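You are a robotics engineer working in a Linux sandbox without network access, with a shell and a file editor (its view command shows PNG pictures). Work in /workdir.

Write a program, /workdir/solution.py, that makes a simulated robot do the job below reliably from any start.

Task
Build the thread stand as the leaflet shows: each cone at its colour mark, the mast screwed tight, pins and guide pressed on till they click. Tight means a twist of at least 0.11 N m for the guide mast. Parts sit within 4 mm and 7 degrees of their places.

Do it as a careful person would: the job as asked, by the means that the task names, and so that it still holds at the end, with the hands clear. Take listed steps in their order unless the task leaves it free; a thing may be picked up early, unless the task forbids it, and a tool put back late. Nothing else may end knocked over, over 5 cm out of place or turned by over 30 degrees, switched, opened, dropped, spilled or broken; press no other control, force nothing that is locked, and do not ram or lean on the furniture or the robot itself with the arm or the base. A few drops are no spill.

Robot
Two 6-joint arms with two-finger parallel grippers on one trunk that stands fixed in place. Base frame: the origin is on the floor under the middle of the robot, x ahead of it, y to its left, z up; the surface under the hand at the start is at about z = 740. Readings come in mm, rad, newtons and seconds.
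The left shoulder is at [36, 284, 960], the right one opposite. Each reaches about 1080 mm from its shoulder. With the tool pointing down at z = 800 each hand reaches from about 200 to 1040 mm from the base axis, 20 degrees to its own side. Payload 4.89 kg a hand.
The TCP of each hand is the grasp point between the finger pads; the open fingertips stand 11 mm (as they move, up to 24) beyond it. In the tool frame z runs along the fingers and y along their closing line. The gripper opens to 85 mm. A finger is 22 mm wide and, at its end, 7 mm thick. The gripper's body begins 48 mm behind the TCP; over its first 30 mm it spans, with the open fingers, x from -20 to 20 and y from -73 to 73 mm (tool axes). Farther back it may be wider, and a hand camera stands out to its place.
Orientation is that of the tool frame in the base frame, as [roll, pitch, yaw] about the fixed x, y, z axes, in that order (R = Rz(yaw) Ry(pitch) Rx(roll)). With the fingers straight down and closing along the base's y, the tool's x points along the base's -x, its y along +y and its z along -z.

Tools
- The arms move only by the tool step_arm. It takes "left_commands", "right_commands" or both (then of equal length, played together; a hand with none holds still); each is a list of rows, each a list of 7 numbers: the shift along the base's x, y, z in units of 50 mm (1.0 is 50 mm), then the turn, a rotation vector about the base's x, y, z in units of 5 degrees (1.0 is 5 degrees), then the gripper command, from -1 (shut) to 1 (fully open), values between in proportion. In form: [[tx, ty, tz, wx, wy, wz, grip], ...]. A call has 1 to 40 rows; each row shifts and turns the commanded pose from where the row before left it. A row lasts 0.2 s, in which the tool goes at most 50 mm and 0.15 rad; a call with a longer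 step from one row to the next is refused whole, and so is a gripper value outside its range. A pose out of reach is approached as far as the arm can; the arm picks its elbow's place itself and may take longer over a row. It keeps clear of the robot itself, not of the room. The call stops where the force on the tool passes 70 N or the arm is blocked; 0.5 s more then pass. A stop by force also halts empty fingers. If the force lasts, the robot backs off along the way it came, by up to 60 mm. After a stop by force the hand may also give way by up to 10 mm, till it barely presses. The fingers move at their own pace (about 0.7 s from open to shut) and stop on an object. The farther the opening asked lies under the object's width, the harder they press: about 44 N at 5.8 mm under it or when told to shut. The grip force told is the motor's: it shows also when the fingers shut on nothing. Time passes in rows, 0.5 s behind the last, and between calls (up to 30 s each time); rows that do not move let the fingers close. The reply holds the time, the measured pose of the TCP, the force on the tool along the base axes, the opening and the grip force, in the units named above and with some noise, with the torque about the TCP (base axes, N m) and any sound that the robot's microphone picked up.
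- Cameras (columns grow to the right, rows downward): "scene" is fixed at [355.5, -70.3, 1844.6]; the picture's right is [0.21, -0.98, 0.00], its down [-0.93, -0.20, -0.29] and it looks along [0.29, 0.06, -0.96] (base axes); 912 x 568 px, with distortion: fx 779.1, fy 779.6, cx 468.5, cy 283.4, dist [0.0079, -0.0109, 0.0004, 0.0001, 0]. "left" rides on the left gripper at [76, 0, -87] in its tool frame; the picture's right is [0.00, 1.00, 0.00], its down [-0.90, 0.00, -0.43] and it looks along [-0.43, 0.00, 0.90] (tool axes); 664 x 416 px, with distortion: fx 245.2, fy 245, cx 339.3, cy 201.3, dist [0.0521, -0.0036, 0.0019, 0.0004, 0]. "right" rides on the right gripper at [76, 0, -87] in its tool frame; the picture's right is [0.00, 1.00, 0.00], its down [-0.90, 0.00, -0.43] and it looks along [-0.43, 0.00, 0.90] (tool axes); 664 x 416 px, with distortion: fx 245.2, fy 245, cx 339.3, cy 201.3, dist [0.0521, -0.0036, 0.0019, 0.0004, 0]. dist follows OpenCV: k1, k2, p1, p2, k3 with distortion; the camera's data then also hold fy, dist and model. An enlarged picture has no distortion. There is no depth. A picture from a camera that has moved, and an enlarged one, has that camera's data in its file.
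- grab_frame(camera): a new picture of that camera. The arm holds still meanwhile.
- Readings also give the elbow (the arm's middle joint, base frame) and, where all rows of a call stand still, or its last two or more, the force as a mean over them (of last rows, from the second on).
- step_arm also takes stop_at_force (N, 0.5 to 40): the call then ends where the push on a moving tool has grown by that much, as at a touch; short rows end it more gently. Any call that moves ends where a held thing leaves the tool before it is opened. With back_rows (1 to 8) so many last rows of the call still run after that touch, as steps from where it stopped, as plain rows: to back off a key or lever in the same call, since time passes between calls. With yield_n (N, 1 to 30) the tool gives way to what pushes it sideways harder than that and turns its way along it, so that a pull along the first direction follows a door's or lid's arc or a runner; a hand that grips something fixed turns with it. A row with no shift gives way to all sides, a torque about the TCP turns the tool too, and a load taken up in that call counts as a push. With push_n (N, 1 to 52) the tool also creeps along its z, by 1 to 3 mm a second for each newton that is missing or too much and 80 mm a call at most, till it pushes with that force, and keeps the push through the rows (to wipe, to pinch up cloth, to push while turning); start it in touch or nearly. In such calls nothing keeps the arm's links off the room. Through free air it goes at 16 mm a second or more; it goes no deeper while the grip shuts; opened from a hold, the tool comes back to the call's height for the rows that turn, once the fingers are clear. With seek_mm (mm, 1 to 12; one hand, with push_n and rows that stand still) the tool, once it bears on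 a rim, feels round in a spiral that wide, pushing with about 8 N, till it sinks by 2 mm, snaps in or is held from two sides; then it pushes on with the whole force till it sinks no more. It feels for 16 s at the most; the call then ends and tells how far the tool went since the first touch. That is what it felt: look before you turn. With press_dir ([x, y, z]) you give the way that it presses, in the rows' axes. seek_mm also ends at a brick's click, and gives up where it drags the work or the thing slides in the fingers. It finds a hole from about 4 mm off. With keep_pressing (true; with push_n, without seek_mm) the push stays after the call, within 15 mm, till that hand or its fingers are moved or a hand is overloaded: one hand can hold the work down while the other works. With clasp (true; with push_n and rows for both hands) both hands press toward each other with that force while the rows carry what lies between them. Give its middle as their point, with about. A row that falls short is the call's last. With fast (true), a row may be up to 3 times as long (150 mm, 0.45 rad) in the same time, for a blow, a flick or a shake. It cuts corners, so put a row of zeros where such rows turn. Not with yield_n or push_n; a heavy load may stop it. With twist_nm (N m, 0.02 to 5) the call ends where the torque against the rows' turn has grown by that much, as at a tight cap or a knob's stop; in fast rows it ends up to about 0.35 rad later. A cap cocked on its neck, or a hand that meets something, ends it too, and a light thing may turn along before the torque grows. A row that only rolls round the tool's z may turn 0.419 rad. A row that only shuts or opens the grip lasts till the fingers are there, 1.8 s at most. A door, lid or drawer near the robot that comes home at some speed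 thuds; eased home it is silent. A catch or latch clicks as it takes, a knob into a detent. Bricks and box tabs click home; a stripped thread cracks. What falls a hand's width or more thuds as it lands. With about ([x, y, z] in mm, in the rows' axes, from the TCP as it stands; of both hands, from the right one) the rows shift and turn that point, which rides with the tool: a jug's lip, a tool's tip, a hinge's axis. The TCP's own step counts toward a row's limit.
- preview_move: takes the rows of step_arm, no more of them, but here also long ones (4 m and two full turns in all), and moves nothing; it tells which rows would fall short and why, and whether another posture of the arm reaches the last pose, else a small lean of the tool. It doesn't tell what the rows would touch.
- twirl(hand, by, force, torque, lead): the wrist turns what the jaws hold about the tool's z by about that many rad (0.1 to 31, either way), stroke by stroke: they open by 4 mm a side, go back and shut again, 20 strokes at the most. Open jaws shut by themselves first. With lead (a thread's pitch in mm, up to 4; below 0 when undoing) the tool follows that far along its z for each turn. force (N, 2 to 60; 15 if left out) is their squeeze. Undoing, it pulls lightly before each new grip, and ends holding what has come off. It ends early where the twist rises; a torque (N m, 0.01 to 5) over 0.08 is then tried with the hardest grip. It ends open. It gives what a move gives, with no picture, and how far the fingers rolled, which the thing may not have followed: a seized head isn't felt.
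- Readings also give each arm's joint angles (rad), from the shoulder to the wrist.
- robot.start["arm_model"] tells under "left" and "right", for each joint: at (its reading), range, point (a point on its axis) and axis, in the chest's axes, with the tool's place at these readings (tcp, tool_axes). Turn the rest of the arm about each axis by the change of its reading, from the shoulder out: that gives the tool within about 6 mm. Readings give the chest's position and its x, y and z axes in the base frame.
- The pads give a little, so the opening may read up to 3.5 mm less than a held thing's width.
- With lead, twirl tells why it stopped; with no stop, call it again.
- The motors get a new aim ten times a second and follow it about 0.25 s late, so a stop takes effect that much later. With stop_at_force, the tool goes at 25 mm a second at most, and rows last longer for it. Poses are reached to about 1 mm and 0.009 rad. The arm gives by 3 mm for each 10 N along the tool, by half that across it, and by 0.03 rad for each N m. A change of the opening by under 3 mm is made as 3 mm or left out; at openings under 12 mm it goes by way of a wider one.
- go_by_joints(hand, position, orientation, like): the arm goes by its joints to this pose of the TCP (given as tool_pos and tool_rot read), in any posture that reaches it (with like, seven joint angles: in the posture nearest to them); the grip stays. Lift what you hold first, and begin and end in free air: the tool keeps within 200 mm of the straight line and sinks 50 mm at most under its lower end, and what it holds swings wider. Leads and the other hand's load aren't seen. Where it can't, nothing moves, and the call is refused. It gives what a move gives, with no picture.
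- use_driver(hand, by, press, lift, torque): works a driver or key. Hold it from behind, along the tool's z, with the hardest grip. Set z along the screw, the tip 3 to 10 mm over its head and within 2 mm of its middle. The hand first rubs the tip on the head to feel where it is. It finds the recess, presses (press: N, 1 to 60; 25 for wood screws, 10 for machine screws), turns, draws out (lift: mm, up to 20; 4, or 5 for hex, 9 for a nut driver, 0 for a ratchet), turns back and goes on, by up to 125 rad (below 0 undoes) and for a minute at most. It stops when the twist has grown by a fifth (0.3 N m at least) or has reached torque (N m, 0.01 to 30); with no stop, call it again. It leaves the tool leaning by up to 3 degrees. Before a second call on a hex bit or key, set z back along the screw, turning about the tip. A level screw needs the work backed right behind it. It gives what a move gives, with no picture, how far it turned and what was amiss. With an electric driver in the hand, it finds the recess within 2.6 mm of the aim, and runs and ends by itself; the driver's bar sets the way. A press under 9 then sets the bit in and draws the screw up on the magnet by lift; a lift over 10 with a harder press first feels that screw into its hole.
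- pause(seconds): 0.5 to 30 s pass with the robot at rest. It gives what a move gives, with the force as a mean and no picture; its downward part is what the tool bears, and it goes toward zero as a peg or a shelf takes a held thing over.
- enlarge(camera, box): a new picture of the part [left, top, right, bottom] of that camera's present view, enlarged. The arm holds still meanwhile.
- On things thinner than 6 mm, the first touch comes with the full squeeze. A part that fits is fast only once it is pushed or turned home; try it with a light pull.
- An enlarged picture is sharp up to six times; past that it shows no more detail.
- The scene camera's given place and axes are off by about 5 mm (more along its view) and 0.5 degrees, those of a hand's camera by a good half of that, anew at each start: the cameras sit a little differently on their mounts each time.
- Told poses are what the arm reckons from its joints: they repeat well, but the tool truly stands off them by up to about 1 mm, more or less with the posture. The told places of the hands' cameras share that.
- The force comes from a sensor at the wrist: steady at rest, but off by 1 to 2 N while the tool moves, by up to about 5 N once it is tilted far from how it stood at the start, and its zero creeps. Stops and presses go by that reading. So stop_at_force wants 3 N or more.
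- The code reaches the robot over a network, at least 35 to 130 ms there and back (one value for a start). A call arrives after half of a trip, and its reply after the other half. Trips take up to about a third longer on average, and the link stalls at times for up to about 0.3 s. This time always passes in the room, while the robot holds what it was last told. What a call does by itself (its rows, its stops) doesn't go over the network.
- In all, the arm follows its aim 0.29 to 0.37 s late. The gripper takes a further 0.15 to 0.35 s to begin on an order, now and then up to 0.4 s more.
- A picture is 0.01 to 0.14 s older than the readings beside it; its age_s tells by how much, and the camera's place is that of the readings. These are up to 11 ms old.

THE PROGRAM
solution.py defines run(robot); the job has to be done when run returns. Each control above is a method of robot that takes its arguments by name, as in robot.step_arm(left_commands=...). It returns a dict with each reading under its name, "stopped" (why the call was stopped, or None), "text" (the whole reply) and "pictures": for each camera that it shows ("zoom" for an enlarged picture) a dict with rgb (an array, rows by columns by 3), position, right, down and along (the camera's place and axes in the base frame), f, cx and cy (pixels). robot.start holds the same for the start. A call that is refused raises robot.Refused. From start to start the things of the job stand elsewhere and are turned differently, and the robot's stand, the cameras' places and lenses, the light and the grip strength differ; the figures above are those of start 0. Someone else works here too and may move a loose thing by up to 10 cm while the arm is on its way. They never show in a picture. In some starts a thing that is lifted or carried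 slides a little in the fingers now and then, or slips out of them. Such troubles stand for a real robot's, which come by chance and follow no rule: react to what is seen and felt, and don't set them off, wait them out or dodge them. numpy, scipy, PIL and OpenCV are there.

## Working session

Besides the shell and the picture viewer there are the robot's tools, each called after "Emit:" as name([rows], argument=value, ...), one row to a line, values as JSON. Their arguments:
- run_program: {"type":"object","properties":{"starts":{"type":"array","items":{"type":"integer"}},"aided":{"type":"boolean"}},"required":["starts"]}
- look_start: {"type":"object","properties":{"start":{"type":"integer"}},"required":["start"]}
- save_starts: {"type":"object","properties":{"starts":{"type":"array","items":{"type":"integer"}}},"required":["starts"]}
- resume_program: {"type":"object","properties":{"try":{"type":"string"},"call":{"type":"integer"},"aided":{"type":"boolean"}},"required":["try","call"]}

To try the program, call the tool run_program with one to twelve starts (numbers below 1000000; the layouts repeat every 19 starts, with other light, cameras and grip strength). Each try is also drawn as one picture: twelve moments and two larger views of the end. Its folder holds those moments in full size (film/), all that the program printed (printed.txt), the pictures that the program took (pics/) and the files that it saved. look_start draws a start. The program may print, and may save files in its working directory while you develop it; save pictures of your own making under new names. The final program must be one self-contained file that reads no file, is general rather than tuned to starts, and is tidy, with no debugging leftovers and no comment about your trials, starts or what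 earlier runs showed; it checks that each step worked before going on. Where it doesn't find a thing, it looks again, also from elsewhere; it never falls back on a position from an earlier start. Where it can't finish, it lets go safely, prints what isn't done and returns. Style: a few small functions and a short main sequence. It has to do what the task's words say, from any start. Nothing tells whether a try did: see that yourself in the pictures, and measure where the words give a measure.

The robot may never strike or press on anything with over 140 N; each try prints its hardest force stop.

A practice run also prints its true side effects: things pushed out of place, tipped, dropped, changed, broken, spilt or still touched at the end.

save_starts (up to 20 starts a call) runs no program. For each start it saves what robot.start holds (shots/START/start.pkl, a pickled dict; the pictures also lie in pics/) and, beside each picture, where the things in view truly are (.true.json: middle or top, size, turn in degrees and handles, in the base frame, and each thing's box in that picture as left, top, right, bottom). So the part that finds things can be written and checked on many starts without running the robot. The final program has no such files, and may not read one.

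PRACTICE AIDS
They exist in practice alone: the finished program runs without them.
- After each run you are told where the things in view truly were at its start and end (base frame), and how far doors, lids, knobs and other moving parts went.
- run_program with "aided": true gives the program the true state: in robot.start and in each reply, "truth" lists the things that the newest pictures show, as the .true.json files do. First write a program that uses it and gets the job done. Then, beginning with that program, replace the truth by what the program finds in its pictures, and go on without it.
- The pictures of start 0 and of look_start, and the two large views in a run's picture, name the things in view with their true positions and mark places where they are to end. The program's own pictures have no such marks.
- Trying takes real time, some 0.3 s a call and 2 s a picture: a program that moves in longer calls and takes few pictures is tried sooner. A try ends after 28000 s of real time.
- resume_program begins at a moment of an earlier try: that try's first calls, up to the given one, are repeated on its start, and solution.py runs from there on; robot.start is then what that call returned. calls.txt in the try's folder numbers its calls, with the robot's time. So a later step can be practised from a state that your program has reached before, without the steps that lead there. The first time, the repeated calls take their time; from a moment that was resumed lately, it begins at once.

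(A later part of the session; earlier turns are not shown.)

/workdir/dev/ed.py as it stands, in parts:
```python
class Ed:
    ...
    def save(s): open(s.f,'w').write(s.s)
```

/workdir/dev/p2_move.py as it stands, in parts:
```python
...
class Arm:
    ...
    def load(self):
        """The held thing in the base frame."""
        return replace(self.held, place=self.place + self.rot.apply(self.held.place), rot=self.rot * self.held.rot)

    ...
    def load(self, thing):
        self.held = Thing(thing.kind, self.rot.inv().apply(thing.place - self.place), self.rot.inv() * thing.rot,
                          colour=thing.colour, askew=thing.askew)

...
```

View /workdir/view/m.png

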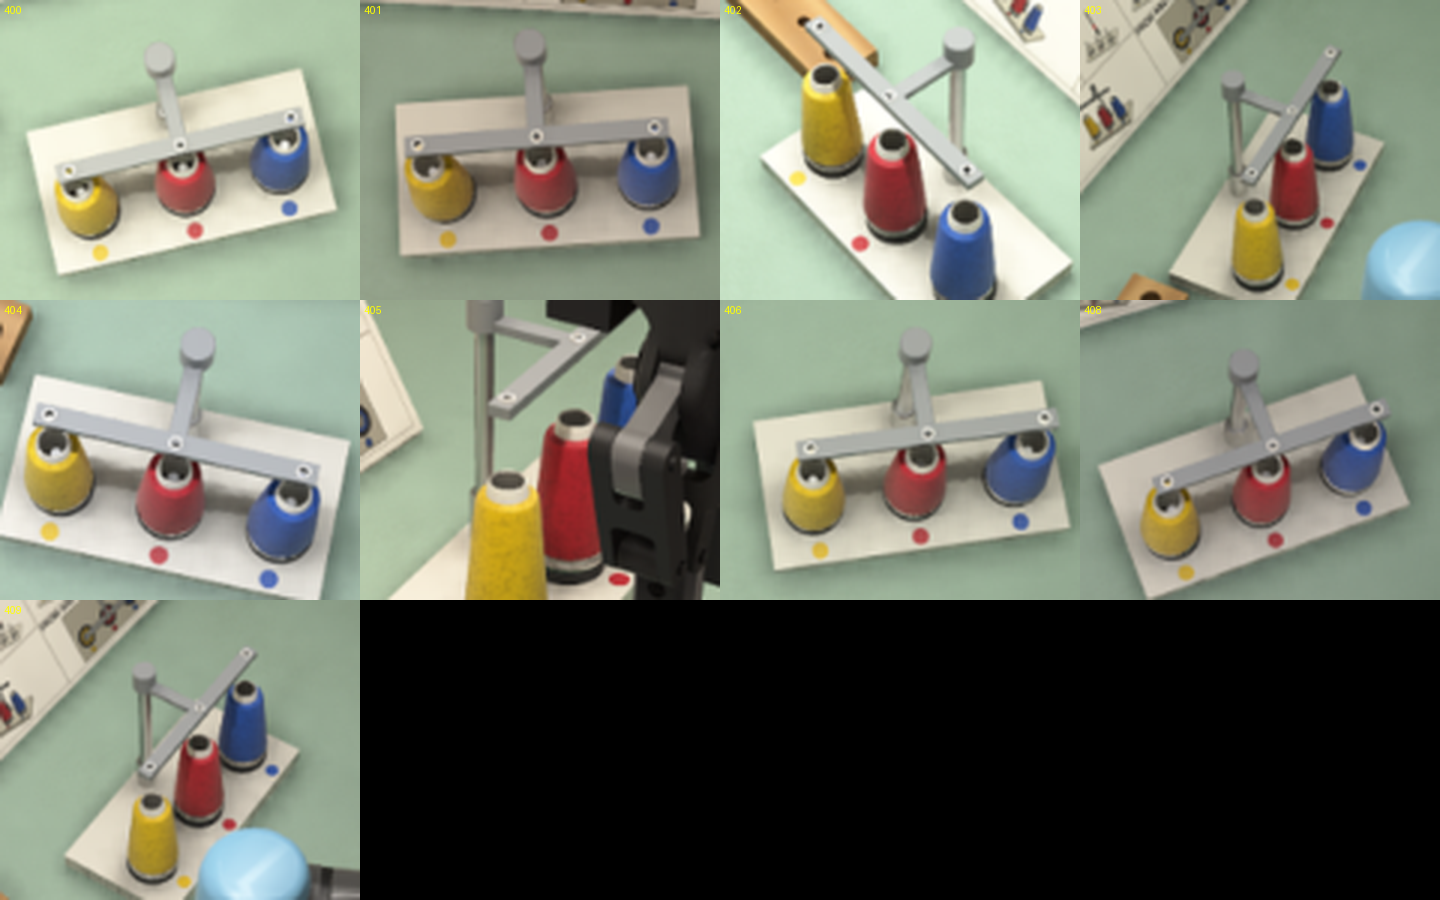

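```bash
cd /workdir; python3 - <<'E'
from PIL import Image, ImageDraw
import json,numpy as np
d='runs/032_start407/pics/'
import glob
names=['255_zoom','276_zoom','292_zoom','308_zoom','324_zoom','274_zoom']
M=Image.new('RGB',(498*3,312*2))
for i,n in enumerate(names):
    im=Image.open(d+n+'.png').resize((498,312)); ImageDraw.Draw(im).text((4,4),n,fill='yellow'); M.paste(im,(498*(i%3),312*(i//3)))
    j=json.load(open(d+n+'.json')); print(n,np.round(j['position'],1),np.round(j['along'],3),np.round(j['right'],2))
M.save('view/m.png')
E
grep -h -B3 "TROUBLE the pad is not in the jaws" runs/02[67]_*/log.txt | grep -v postures | cut -c1-200 | head -40; cat dev/x7.py dev/x8.py
```

```text
255_zoom [640.8  43.  849.9] [ 0.218  0.37  -0.903] [-0.87  0.5  -0.  ]
276_zoom [559.8 421.2 850.1] [ 0.432 -0.007 -0.902] [ 0.01  1.   -0.01]
292_zoom [559.6 420.7 849.8] [ 0.432 -0.002 -0.902] [0. 1. 0.]
308_zoom [559.9 420.5 850.9] [ 0.427  0.002 -0.904] [-0.  1.  0.]
324_zoom [558.2 422.1 851.4] [ 0.43   0.003 -0.903] [-0.  1.  0.]
274_zoom [559.1 419.4 910. ] [ 0.428  0.004 -0.904] [-0.  1.  0.]
 268.8 low [0.3 -0.8 -0.5 -0.2 -0.1 0.0] [0.3 0.2 0.0] 0.6
 271.5   reply left None stopped in row 3 (left hand): the held thing left the tool; the commanded pose is now the measured one [698.1 246.3 763.7  0.3  0.3  0.3] [0.4 -0.3 0.5] 41.2 7.0
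 272.6   reply left None stopped in row 3 (left hand): the held thing left the tool; the commanded pose is now the measured one [697.7 246.2 791.2  0.3  0.4  0.3] [-0.2 0.3 0.0] 41.2 0.1
 273.5 TROUBLE the pad is not in the jaws
--
 310.1 seen [778.1 338.8 740.0] [1.6 1.3 0.0] 0.0 0.8
 314.0 low [0.3 -0.3 -0.2 0.3 -0.1 0.1] [-0.0 0.3 0.0] 0.62
 320.2   reply left None stopped in row 5 (left hand): the held thing left the tool; the commanded pose is now the measured one [764.9 284.4 852.1 -0.2  0.2 -0.0] [-0.2 0.0 -0.2] 40.9 0.1
 320.2 TROUBLE the pad is not in the jaws
--
 242.1 low [0.6 -0.2 -0.1 -0.0 0.3 -0.1] [0.3 -0.2 0.0] 0.67
 245.0   reply left None stopped in row 3 (left hand): the held thing left the tool; the commanded pose is now the measured one [801.5 -91.2 763.9  0.1  0.4 -0.1] [0.3 -0.4 0.2] 44.4 9.5
 246.6   reply left None stopped in row 3 (left hand): the held thing left the tool; the commanded pose is now the measured one [801.2 -91.1 793.6  0.1  0.4 -0.1] [0.0 -0.3 0.1] 41.6 0.1
 247.5 TROUBLE the pad is not in the jaws
--
 448.6 low [0.6 0.2 0.5 0.1 -0.1 0.0] [0.0 -0.2 0.0] 0.58
 451.1   reply left None stopped in row 3 (left hand): the held thing left the tool; the commanded pose is now the measured one [541.9 546.9 764.6  0.1 -0.1  0.0] [0.4 0.1 0.4] 42.5 4.0
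 452.3   reply left None stopped in row 3 (left hand): the held thing left the tool; the commanded pose is now the measured one [541.3 546.8 793.5  0.1 -0.2  0.0] [0.1 0.0 -0.2] 41.4 0.2
 453.3 TROUBLE the pad is not in the jaws
--
 471.0 low [-0.1 -0.9 -0.2 0.3 0.1 0.2] [-0.1 -0.1 0.0] 0.61
 473.9   reply left None stopped in row 3 (left hand): the held thing left the tool; the commanded pose is now the measured one [541.7 547.3 764.2  0.3  0.1  0.2] [0.5 0.1 0.2] 42.9 3.8
 475.4   reply left None stopped in row 3 (left hand): the held thing left the tool; the commanded pose is now the measured one [541.8 547.4 794.2  0.3  0.2  0.3] [0.7 0.2 -0.1] 40.3 0.0
 476.4 TROUBLE the pad is not in the jaws
--
 260.5 low [-0.2 -0.2 -0.5 -0.1 0.2 -0.3] [-0.2 0.2 0.0] 0.69
 263.3   reply left None stopped in row 3 (left hand): the held thing left the tool; the commanded pose is now the measured one [668.0 104.7 764.0 59.9  0.2 -0.3] [-0.2 0.0 0.7] 45.6 12.0
 265.5   reply left None stopped in row 3 (left hand): the held thing left the tool; the commanded pose is now the measured one [667.8 104.7 793.9 59.9  0.3 -0.5] [-0.1 0.1 0.0] 40.8 0.2
 266.5 TROUBLE the pad is not in the jaws
def run(robot):
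    bench = Bench(robot); log_start(bench)
    bench.find_plate(); bench.survey(); bench.mapped = True
    for arm in bench.arms[::-1]: bench.calibrate(arm)
    site = site_of(bench, "pad", 1); site.socket.place = site.socket.place.copy()
    variants = [("41", [41], 0), ("36", [36], 0), ("0", [0], 0), ("41low", [41], -1.3), ("41two", [54, 41], 0)]
    shots = 0
    for n in range(30):
        name, grips, dz = variants[n % 5]
        try:
            arm, pose, thing = come_over(bench, site)
            pose = raised(pose, dz)
            arm.follow([raised(pose, arm.place[2] - pose[2]), pose], step=8, stop_at_force=8)
            z = arm.place[2]; out = []
            def note(): out.append((int(bool(arm.reply["stopped"])), round(float(arm.reading("opening")), 1), round(float(arm.reading("grip_force")), 1)))
            for g in grips: arm.grip(g)
            note()
            if arm.reply["stopped"] and shots < 4: shots += 1; arm.zoom(thing, 20); log("SHOT")
            arm.shift(UP * 30, step=10); note()
            arm.play([[0, 30, 0, 0, 0, 0]] * 2 + [[0, -30, 0, 0, 0, 0]] * 2); note()
            log("PAD", name, arm.side, round(z, 1), out, "LOST" * (out[-1][2] < 1))
            arm.shift(pose[:3] + UP - arm.place, step=10); arm.grip(72); arm.shift(UP * 60)
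        except Trouble as t:
            log("TROUBLE", t); break
    log_end()
def run(robot):
    bench = Bench(robot); log_start(bench)
    prepare(bench)
    for k in range(3): install(bench, site_of(bench, "pin", k))
    part = PARTS["pad"]; bench.search = lambda *a: None
    def note(arm): return (round(float(arm.reading("opening")), 1), round(float(arm.reading("grip_force")), 1))
    for n in range(15):
        part.shut = [39, 37, 39, 38][n % 4]; part.width = part.shut + 1.5
        site = site_of(bench, "pad", n % 3)
        try:
            arm = pick(bench, site); a = note(arm)
            enter(bench, arm, site)
            log("PAD", part.shut, a, note(arm), round(site.entry[2] - arm.load.place[2], 1), arm.reading("ft_force"))
            if n >= 12:
                slide_down(arm, site); let_go(arm, site.top); bench.fitted.append(site.home); sight(arm, site)
            else:
                arm.shift(UP * 15, step=5); check_hold(arm); set_down(bench, arm)
        except Trouble as t:
            log("PAD", part.shut, "TROUBLE", t)
            try: clear_hands(bench, 70)
            except Trouble: break
    retire(bench); log_end()
```

View /workdir/view/m.png

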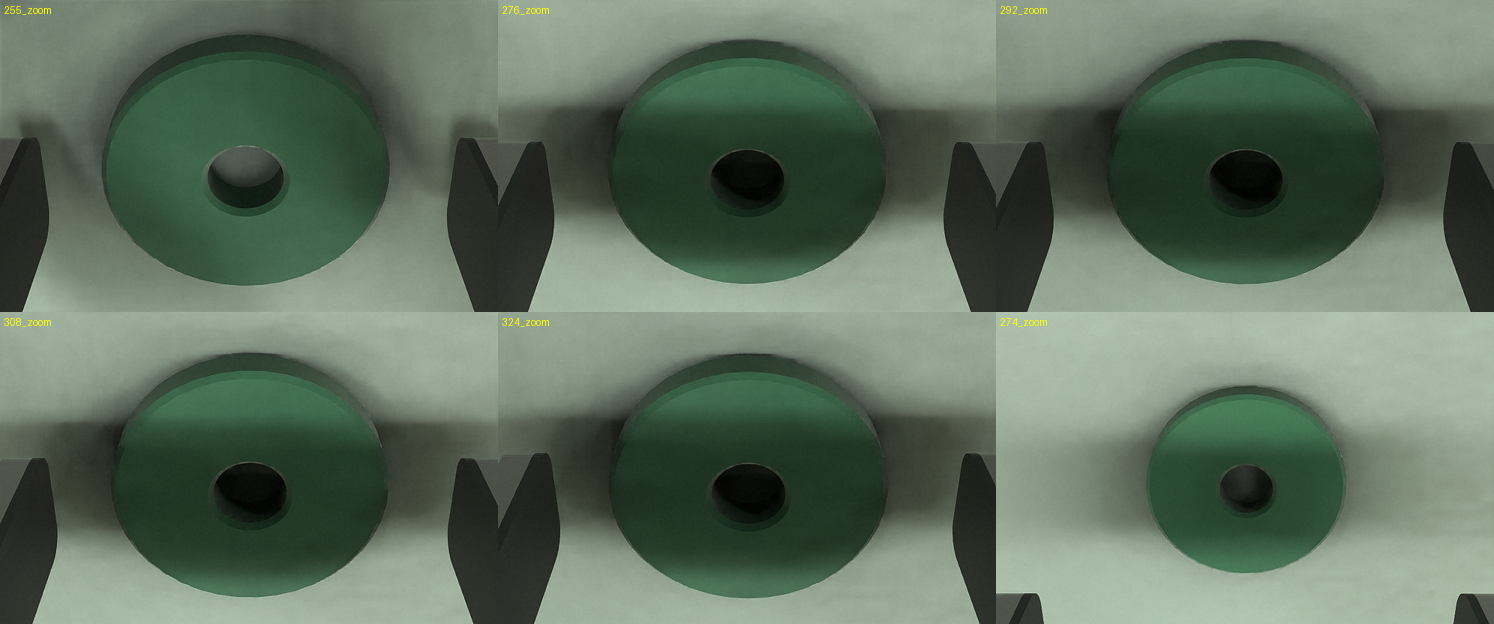

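```bash
cd /workdir; cmp solution.py /tmp/final_032.py && echo same; ls; ls dev; wc -l solution.py
```

```text
same
__pycache__
dev
pics
runs
shots
solution.py
start0
view
C.pkl
a1.py
a2.py
a3.py
a4.py
a5.py
base.py
build.py
cam.py
data.py
dr.py
e1.py
e2.py
e3.py
e4.py
e5.py
e6.py
ed.py
ends.py
fits.py
lay.pkl
lay.py
log.txt
mock.py
mont.py
off.py
p0_log.py
p1_see.py
p2_move.py
p3_job.py
q0.npy
sm.py
t1.py
t10.py
t11.py
t12.py
t13.py
t14.py
t15.py
t16.py
t17.py
t18.py
t19.py
t2.py
t20.py
t21.py
t22.py
t23.py
t24.py
t25.py
t26.py
t27.py
t3.py
t30.py
t31.py
t32.py
t33.py
t34.py
t35.py
t36.py
t37.py
t38.py
t39.py
t4.py
t40.py
t41.py
t42.py
t43.py
t44.py
t45.py
t46.py
t47.py
t48.py
t49.py
t5.py
t50.py
t6.py
t7.py
t8.py
t9.py
x1.py
x2.py
x3.py
x4.py
x5.py
x6.py
x7.py
x8.py
x9.py
1570 solution.py
```

```bash
cd /workdir; cat dev/p3.py
```

```text
cat: dev/p3.py: No such file or directory
```

```bash
cd /workdir; cat dev/p3_job.py | head -420
```

```text
# ---------------------------------------------------------------- the bench

COUNTS = {"pin": 3, "mast": 1, "dish": 3, "pad": 3, "holder": 3, "cone": 3, "guide": 1, "rack": 1, "leaflet": 1}
SURVEY = [(-90, 350), (40, 350), (190, 350), (190, 0), (-50, 0), (-90, -350), (40, -350), (190, -350)]


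def viewpoints(spot, distances, yaws, tilts):
    """Poses from which the hand's camera has the spot in the clear upper part of its picture."""
    poses = np.array([[0, 0, distance, yaw, tilt, 0] for distance in distances for yaw in yaws for tilt in tilts], float)
    poses[:, :3] = spot - rotation(poses).apply(HAND_CAMERA + poses[:, 2:3] * [-0.17, 0, 0.985])
    return poses


class Bench:
    """What is known to stand on the table, and the arms' ways among it."""

    def __init__(self, robot):
        self.arms = Arm(robot, "left"), Arm(robot, "right")
        self.plate, self.marks, self.things, self.fitted, self.mistaken = None, [], [], [], []
        self.racked = [Thing("pin", np.array(place, float)) for place in RACK_PINS]
        self.racked.append(Thing("mast", np.array(RACK_MAST, float)))
        self.mapped, self.last_seen, self.setbacks = False, np.array([700, 0]), 0

    def loose(self, kind=None, colour=""):
        racked = [Thing(part.kind, rack.at(part.place), rack.rot, shown=(30, 999))
                  for rack in self.things if rack.kind == "rack" for part in self.racked]
        return [thing for thing in self.things + racked if kind in (None, thing.kind) and colour in ("", thing.colour)]

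    def correct(self, thing, seen):
        """Takes a closer sight of a thing over, for the rack too if it stands in that."""
        if thing in self.things:
            thing.place, thing.rot, thing.askew = seen.place, seen.rot, seen.askew
        else:
            self.loose("rack")[0].place += seen.place - thing.place

    def rule_out(self, thing):
        """Drops a thing that a closer look has not borne out, unless it is its rack that has been moved."""
        if thing.astray:
            self.mistaken.append(thing)
        elif thing not in self.things:
            self.survey()
        self.forget(thing)

    def forget(self, thing):
        racks = [rack for rack in self.things if rack.kind == "rack"]
        self.racked = [part for part in self.racked
                       if thing.lying or all(apart(rack.at(part.place), thing.place) > 20 for rack in racks)]
        self.things = [other for other in self.things if other.kind != thing.kind or apart(other.place, thing.place) > 25]

    def rest(self, arm):
        aside = max(350, 420 + arm.sign * self.plate.place[1] if self.plate else 0)
        return np.array([400, arm.sign * aside, 1100, 0, 0, 0])

    def blocks(self, arm, but=None):
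        """All that this arm has to keep off while the other one rests, but for that thing or the parts on it."""
        loose = [thing for thing in self.loose()
                 if not but or thing.kind != but.kind or apart(thing.middle, but.middle) > 20]
        fitted = [thing for thing in self.fitted if not but or but.lying or apart(thing.place, but.place) > 9]
        boxes = [box for thing in loose + fitted for box in thing.boxes]
        if self.plate:
            boxes += self.plate.boxes[bool(but and but.floor == PLATE_Z):]
        if not self.mapped:
            boxes.append([0, 0, 0, 2000, 2000, 0, 950])
        return boxes + [[*self.rest(self.arms[arm.side == "left"])[:2], 0, 0, 0, 110, 2000]]

    def gaps(self, thing, shifts, height):
        """How far points along the thing, moved by each of the shifts, stay from all else that is over this height."""
        others = [self.plate, *self.fitted, *(other for other in self.things if other is not thing)]
        boxes = [box for other in others for box in other.boxes if box[6] > thing.floor + height]
        axis = thing.at(np.outer(np.linspace(thing.radius, thing.length - thing.radius, 9), UP)) * [1, 1, 0]
        return clearance(np.add(shifts, UP * thing.floor)[..., None, None, :] + axis[:, None], 0, boxes)

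    @property
    def time(self):
        return max(arm.reply["time_s"] for arm in self.arms)

    @property
    def brink(self):
        """The x before which a loose part is too near the table's edge."""
        return self.plate.place[0] - 120

    def resting(self, arm):
        return abs(arm.pose - self.rest(arm)).max() < 10

    def park(self, arm):
        if not self.resting(arm):
            self.travel(arm, self.rest(arm), alone=True)

    def low_run(self, arm, goal, blocks):
        """How far toward the goal the load can be carried without raising it."""
        level = np.linspace(arm.pose, np.r_[goal[:2], arm.pose[2:]], 20)
        clear = arm.room(level, blocks, loaded=True) > 25
        return level[np.argmin(np.r_[clear[2:], False])] if goal[2] > level[0, 2] else level[0]

    def travel(self, arm, goal, alone=False):
        """Takes the hand and its load to the goal by the best of some ways over and round what stands there."""
        if not alone:
            self.park(self.arms[arm.side == "left"])
        blocks = self.blocks(arm)
        for _ in range(6):
            start, ways = self.low_run(arm, goal, blocks) if arm.held else arm.pose, []
            for height, back in [(0, 0), *product(range(880, 1121, 20 if self.setbacks else 40), (0, 70, 140))]:
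                ends = np.array([start, goal], float)
                inward = arm.base[:2] - ends[:, :2]
                ends[:, :2] += back * inward / np.linalg.norm(inward, axis=1, keepdims=True)
                ends[:, 2] = np.maximum(ends[:, 2], height)
                if height and height < min(start[2], goal[2]):
                    continue
                poses = waypoints(start, [*ends, goal], 25, 12)
                gaps = arm.room(poses, blocks, loaded=True)
                brink = np.maximum(self.brink - poses[:, 0], 0) if arm.held else 0
                risk = (np.maximum(30 - gaps, 0) ** 2 / 2 + brink ** 2 / 15).sum()
                length = np.linalg.norm(np.diff(poses[:, :3], axis=0), axis=1).sum()
                ways.append((risk + length, gaps[1:].min(initial=30), ends))
                if risk < 50:
                    break
            _, gap, ends = min(ways, key=lambda way: (way[1] < 0, way[0]))
            log("way", ends[0] - start, goal, round(gap)) if gap < 12 else None  #DBG
            if gap < min(0, arm.room(start, blocks, loaded=True)[0] - 1):
                raise Trouble("no clear way")
            stopped = arm.follow([start, *ends, goal], step=30 if arm.held else 45)
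            if not stopped:
                return
            if "left the tool" not in stopped:
                raise Trouble(stopped)
            self.last_seen = arm.place
            check_hold(arm)
        raise Trouble("the arm keeps stopping")

    def look_at(self, arm, spot, distances, yaws, tilts):
        """A view of the spot from the first of the viewpoints that is clear and within reach, if there is one."""
        poses = viewpoints(spot, distances, yaws, tilts)
        poses = poses[arm.room(poses, self.blocks(arm)) > 25]
        if len(poses):
            self.travel(arm, poses[0])
            return arm.look()

    def notice(self, view):
        """Brings the list of the things that stand on the table up to date with a view."""
        x, y = self.plate.place[:2]
        view.hide([thing for thing in self.things if thing.astray])
        for thing in [thing for thing in self.things if thing.kind not in ("leaflet", "pin", "mast")]:
            _, _, _, width, radius, height = max(BULK[thing.kind], key=lambda box: box[5])
            bare = np.mean(view.paint_at(thing.at(ring([0.6 * (width + radius)], height))) == MAT)
            if bare > 0.75 and apart(thing.place, view.place) < 1.4 * (view.place[2] - TABLE_Z):
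                log("gone", thing.kind, thing.place)  #DBG
                self.things.remove(thing)
        for kind, count in COUNTS.items():
            done = [thing.colour for thing in self.fitted if thing.kind == kind]
            if kind not in PATTERNS or len(done) == count or kind == "leaflet" and self.loose(kind):
                continue
            found = find(view, kind, (x + (150 if kind == "leaflet" else -230), x + 360, y - 610, y + 610))
            found = [thing for thing in found if not on_plate(self.plate, thing.place, 8)]
            for thing in found[:1 if count == 1 else None]:
                thing.colour = colour_of(view, thing)
                if thing.score > (0.75 if count == 1 else 0.62) and not (thing.colour and thing.colour in done):
                    self.enlist(thing)

    def enlist(self, thing):
        """Lists a thing in place of what it has to be the same as, unless that has been seen there more clearly."""
        reach = 130 if COUNTS[thing.kind] == 1 or thing.colour else 30
        same = [other for other in self.things
                if (other.kind, other.colour) == (thing.kind, thing.colour) and apart(other.place, thing.place) < reach]
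        log("new", thing.kind, thing.colour, thing.place, round(thing.score, 2)) if self.mapped and not any(apart(o.place, thing.place) < 20 for o in same) else None  #DBG
        if not any(apart(other.place, thing.place) < 30 and other.score > thing.score + 0.1 for other in same):
            self.things = [other for other in self.things if other not in same] + [thing]

    def missing(self):
        kinds = [thing.kind for thing in self.loose() + self.fitted]
        return [kind for kind, count in COUNTS.items() if kinds.count(kind) < count]

    def overviews(self, spots, yaw):
        """Yields the arm and its view from high over each of the spots."""
        for dx, dy in spots:
            arm = self.arms[dy < 0]
            arm.jaws = 85
            view = self.look_at(arm, self.plate.at([dx, dy, 0]), (365, 400), [yaw], (0, 8, 16, 24))
            if view:
                yield arm, view

    def survey(self, yaw=0):
        for _, view in self.overviews(SURVEY, yaw):
            self.notice(view)
        log("survey", self.missing(), [(t.kind[0] + t.colour[:1], *np.int32(t.place[:2]).tolist()) for t in self.things])  #DBG

    def search(self, kind, yaw):
        """Looks over the table for a part that has been dropped or moved, beginning where it was last seen."""
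        spots, found = sorted(SURVEY, key=lambda spot: apart(self.plate.at([*spot, 0]), self.last_seen)), []
        for arm, view in self.overviews(spots, yaw):
            view.mark_strays(self.plate, self.loose() + self.fitted + self.mistaken, kind)
            for match in strays(view, kind, self.plate):
                thing = fit_posture([arm.zoom(match, 25)], match)
                thing.colour = colour_of(view, thing)
                log("stray", kind, match.middle, round(match.score, 2), "->", thing.lying, thing.middle, round(thing.yaw), round(thing.score, 2), thing.colour, np.median(self.gaps(thing, 0 * UP, 30)).round())  #DBG
                free = np.median(self.gaps(thing, 0 * UP, 30)) > 0.3 * thing.radius
                if thing.score > 0.35 and rests_right(self.plate, thing) and free:
                    found.append(thing)
            if any(thing.score > 0.55 for thing in found):
                break
        if found:
            self.enlist(max(found, key=lambda thing: thing.score))
        else:
            self.mistaken = []

    def find_plate(self):
        for arm, spot in product(self.arms, ((700, 0), (580, 0), (820, 0), (700, 200), (700, -200))):
            view = self.look_at(arm, np.r_[spot, TABLE_Z], (400, 440), [0], (0, 10, 20))
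            plates = find(view, "plate", (300, 1100, -500, 500)) if view else []
            if plates and plates[0].score > 0.7:
                self.plate = plates[0]
                return
        raise Trouble("the base plate is not to be seen")

    def follow_plate(self, things):
        """Looks whether the plate has been shifted, and if so shifts these things on it along."""
        arm = min(self.arms, key=self.resting)
        view = self.look_at(arm, self.plate.at(MARKS[1]), (300, 340, 380), (0, -30, 30), (8, 0, 16))
        found = find(view, "marks", np.repeat(self.plate.place[:2], 2) + [-120, 120, -120, 120]) if view else []
        marks = [Thing("mark", plate.at(mark)) for plate in found[:1] for mark in MARKS]
        marks = [fit([arm.zoom(mark, 10)], mark, [2.5, 2.5, 0, 0, 0, 0]) for mark in marks]
        log("plate", [(mark.place - self.plate.at(was), round(mark.score, 2)) for mark, was in zip(marks, MARKS)])  #DBG
        if not marks or min(mark.score for mark in marks) < 0.5:
            return
        rot = turn(np.degrees(np.angle((marks[0].place - marks[2].place)[:2] @ [1, 1j])) - 90)
        change, middle = rot * self.plate.rot.inv(), np.mean([mark.place for mark in marks], 0)
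        if max(apart(mark.place, was) for mark, was in zip(marks, self.plate.at(MARKS))) > 3:
            was = self.plate.at(MARKS[1])
            for thing in {self.plate, *self.fitted, *things}:
                thing.place, thing.rot = middle + change.apply(thing.place - was), change * thing.rot

    def calibrate(self, arm):
        """Finds from views of the plate how the hand's camera sits, and reads the colour marks."""
        views = [self.look_at(arm, self.plate.at([-20, 0, 21]), (235, 275, 315), [yaw], range(tilt, 33, 8))
                 for yaw, tilt in ((70, 0), (0, 24), (0, -16), (-70, 0))]
        views = [view for view in views if view]
        arm.mount, yaw = calibrate(views, self.plate)
        self.plate.rot = turn(yaw)
        self.marks = [colour_at(views, self.plate.at(mark + ring([2, 4], 0))) for mark in MARKS]
        for view in views:
            self.notice(view)


# ---------------------------------------------------------------- taking and fitting a part

@dataclass
class Part:
    heights: tuple  # where above its underside the jaws may take it, the best first
    depth: float  # how far beyond the TCP that point lies
    wide: float  # the opening that goes round it
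    shut: float  # the opening asked for to hold it
    width: float  # the opening read while it is held
    socket: str  # what it goes into or onto
    seat: float  # how high above the plate its underside ends


PARTS = {
    "pin": Part((76, 90), 5, 36, 0, 12, "hole", -14.5),
    "dish": Part((5,), 17, 78, 0, 58, "pin", 0),
    "pad": Part((4.5,), 19, 72, 41, 42, "pin", 3.5),
    "holder": Part((25,), 15, 66, 0, 39, "pin", 11.5),
    "mast": Part((150, 165), 5, 40, 0, 14, "stud", 0.8),
    "cone": Part((86,), 12, 72, 0, 45, "pin", 12),
    "guide": Part((16,), 12, 50, 0, 26, "mast", 172.8),
}
YAWS = np.arange(-195, 196, 15.0)
TILTS = (0, 8, 16, 24, 32)
TAPS = [(0, 0), (1, 0), (-1, 0), (0, 1), (0, -1), (1, 1), (-1, -1), (1, -1), (-1, 1), (2, 0), (-2, 0)]


@dataclass
class Site:
    """Where a part goes: the socket as last seen, and the part as it is to end."""
    socket: Thing
    home: Thing
    fast: bool = False  # clicked home or screwed tight

    @property
    def entry(self):
        return self.socket.at(UP * self.socket.length)

    @property
    def top(self):
        return max(self.entry[2], self.home.top)

    @property
    def release(self):
        """How low the part's underside is taken; flat rings slide the rest, as the palm would meet the pin."""
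        return max(self.home.place[2], self.entry[2] - (58 if self.home.kind in ("dish", "pad") else 99))


def site_of(bench, kind, station):
    part = PARTS[kind]
    foot = bench.plate.at(STUD if kind in ("mast", "guide") else HOLES[station])
    sockets = [thing for thing in bench.fitted if thing.kind == part.socket and apart(thing.place, foot) < 20]
    return Site((sockets + [Thing(part.socket, foot)])[0],
                Thing(kind, foot + UP * part.seat, bench.plate.rot, colour=bench.marks[station] if kind == "cone" else ""))


def grasps(thing, point, tilt, yaws):
    """The poses that have this point of the thing between the jaws, with the fingertips clear of what it rests on."""
    part = PARTS[thing.kind]
    poses = np.array([[0, 0, 0, yaw, tilt, 0] for yaw in yaws], float)
    poses[:, :3] = thing.at(point) - rotation(poses).apply(UP * (8.5 if thing.inverted else part.depth))
    corner = fingertip(part.width) * np.cos(np.radians(tilt)) + 11 * np.sin(np.radians(abs(tilt)))
    poses[:, 2] = np.maximum(poses[:, 2], thing.floor + (1 if thing.lying else 2) + corner)
    return poses


def hovering(thing, poses):
    """The poses over these grasps at which the fingers are clear of the thing."""
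    return raised(poses, max(90 if thing.lying else 60, thing.top + 38 - poses[..., 2].min()))


def carrying(held, place, yaws):
    """The poses with these yaws that stand the held thing upright at the place."""
    upright = held.rot.inv()
    yaw, pitch, roll = (upright * DOWN).as_euler("ZYX", degrees=True)
    offsets = spun([-upright.apply(held.place)], np.subtract(yaws, yaw))[:, 0]
    return np.c_[place + offsets, yaws, np.tile([-pitch, roll], (len(yaws), 1))]


def peeking(held, site, yaws):
    """Poses just over the site from which the camera sees the socket past the held thing."""
    poses = carrying(held, site.entry + UP * 22, yaws)
    poses[:, :3] += spun([[BULK[held.kind][0][4] + 4, 24 * (held.kind == "guide"), 0]], yaws)[:, 0]
    return poses


def best_approach(bench, arm, held, site):
    """The merit of the best yaw for taking the held thing to the site, and that yaw."""
    yaws = YAWS
    if held.kind == "guide":
        yaws = np.array([site.home.yaw + (held.rot.inv() * DOWN).as_euler("ZYX", degrees=True)[0]])
    lowest = carrying(held, np.r_[site.entry[:2], site.release], yaws)
    room = arm.room(lowest, bench.blocks(arm, site.socket), PARTS[held.kind].wide)
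    reached = arm.links(raised(peeking(held, site, yaws), 8))[1]
    merits = np.where(reached & (room > 2), np.minimum(room, 20), -100) - 0.03 * abs(yaws)
    return merits.max(), yaws[merits.argmax()]


def holds(thing):
    """Yields the ways to take a thing: the point of it, the hand's tilt and yaws, and a cost."""
    if thing.inverted:
        yaws = thing.yaw + np.array([-180, 180]) if thing.kind == "guide" else YAWS
        yield UP * LYING[thing.kind][2], 44, yaws, 0
        yield UP * LYING[thing.kind][2], 0, np.r_[yaws, thing.yaw], 25
        return
    if thing.lying:
        lean, _, height, *others = LYING[thing.kind]
        leans = (45, 35) if thing.kind == "holder" else (45, 35, 55)  # the hand's, once the thing is stood up
        for then, aside in product(leans if thing.floor == TABLE_Z and not thing.askew else (), (0, -8, 8)):
            yield [0, aside, height], then - lean, thing.yaw + np.array([-360, 0, 360]), 0.3 * abs(then - 45) + abs(aside)
        for aside, other, tilt in product((0, -10, 10), (height, *others), (0, 16)):
            cost = 25 + 30 * abs(other - height) / thing.length + 0.08 * aside ** 2
            yield [0, aside, other], tilt, thing.yaw + np.arange(-360, 361, 180), cost
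        return
    heights, swings = PARTS[thing.kind].heights, np.add.outer([-360, 0, 360], [-20, -10, 0, 10, 20]).ravel()
    yaws = thing.yaw + swings if thing.kind == "guide" else YAWS
    for height, tilt in product(heights, TILTS):
        yield UP * height, tilt, yaws, 0.25 * tilt + 0.3 * (height - heights[0])
    for point in ring([8], heights[0], 4) if thing.askew else ():
        yield point, 0, yaws, 35


def best_grasp(bench, thing, site):
    """The arm, pose and point of the thing that take it with the most room, both here and at its site, if any do."""
    options, part, blocks = [], PARTS[thing.kind], {arm: bench.blocks(arm, thing) for arm in bench.arms}
    for arm, (point, tilt, yaws, cost) in product(bench.arms, holds(thing)):
        cost += 3 * bench.resting(arm) + RANDOM.uniform(0, 3 * bench.setbacks)
        if options and 40 - cost < max(option[0] for option in options):
            continue
        poses = grasps(thing, point, tilt, yaws)
        room = np.min([arm.room(poses, blocks[arm], opening) for opening in (part.wide, part.width)], 0)
        merits = np.where(arm.links(raised(hovering(thing, poses), 4))[1] & (room > 2), np.minimum(room, 20), -200)
        merits -= 0.015 * abs(yaws) + 0.015 * abs(yaws - arm.pose[3])
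        merits -= 0.2 * abs(wrapped(yaws - thing.yaw)) * (thing.kind == "guide" and not thing.lying)
        for best in np.argsort(-merits)[:5 if thing.kind == "guide" else 1]:
            to_tool = rotation(poses[best]).inv()
            held = Thing(thing.kind, to_tool.apply(thing.place - poses[best, :3]), to_tool * thing.rot)
            onward = 20 if thing.lying else best_approach(bench, arm, held, site)[0]
            options.append((merits[best] + onward - cost, arm, poses[best], point))
    merit, *choice = max(options, key=lambda option: option[0])
    log("grasp", thing.kind, choice[0].side, choice[1], round(merit))  #DBG
    return choice if merit > -150 else None


def check_hold(arm):
    excess = arm.reading("opening") - PARTS[arm.held.kind].width
    if not -5 <= excess <= (12 if arm.load.sideways else 5) or arm.reading("grip_force") < 1:
        kind, arm.held = arm.held.kind, None
        raise Trouble(f"the {kind} is not in the jaws")


def inspect(arm, thing):
    """The thing as a close look shows it; one on its side is also looked at at both ends, to tell them apart."""
    views = [arm.zoom(thing, 18)]
    if not thing.lying and thing.kind not in ("dish", "pad", "guide"):
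        return fit(views, thing, [5, 5, 0, 0, 0, 0])
    if thing.sideways and thing.askew:
        seen = fit(views, thing, [2, 4, 8, 0, 6, 300 / thing.length], turn(thing.yaw), thing.length / 2)
        return laid(seen, np.r_[seen.middle[:2], thing.floor], seen.yaw)
    seen = fit_posture(views, thing)
    if seen.sideways:
        seen = fit_posture(views + [arm.zoom(end, 10) for end in (seen.lower(12), seen.upper(12))], seen)
    return seen


def best_drag(bench, thing):
    """The arm, the pose that has its shut fingertips on top of the thing, and the way from there toward the open."""
    ways = spun(grid(range(15, 121, 15), [0], [0]), YAWS)
    gaps = bench.gaps(thing, ways, 12).min(-1) - 0.8 * thing.radius
    gaps = np.minimum(gaps, thing.middle[0] + ways[..., 0] - bench.brink)
    inward = ways[:, 0] @ (bench.plate.place - thing.middle) / 500
    best, options = np.argmax(np.minimum(gaps, 30).clip(max=5 * gaps).sum(1) + inward), []
    way, poses = ways[best, 1], np.array([[0, 0, 0, yaw, tilt, 0] for yaw in YAWS for tilt in TILTS])
    costs = 0.25 * poses[:, 4] + 0.015 * abs(poses[:, 3]) + 5 * abs(np.sin(np.radians(poses[:, 3] - YAWS[best])))
    for arm, share in product(bench.arms, (0.5, 0.3, 0.7, 0.15, 0.85)[:5 if thing.sideways else 1]):
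        spot = [*thing.at(UP * share * thing.length)[:2], thing.top] + way * (-0.2 if thing.lying else 0.4)
```

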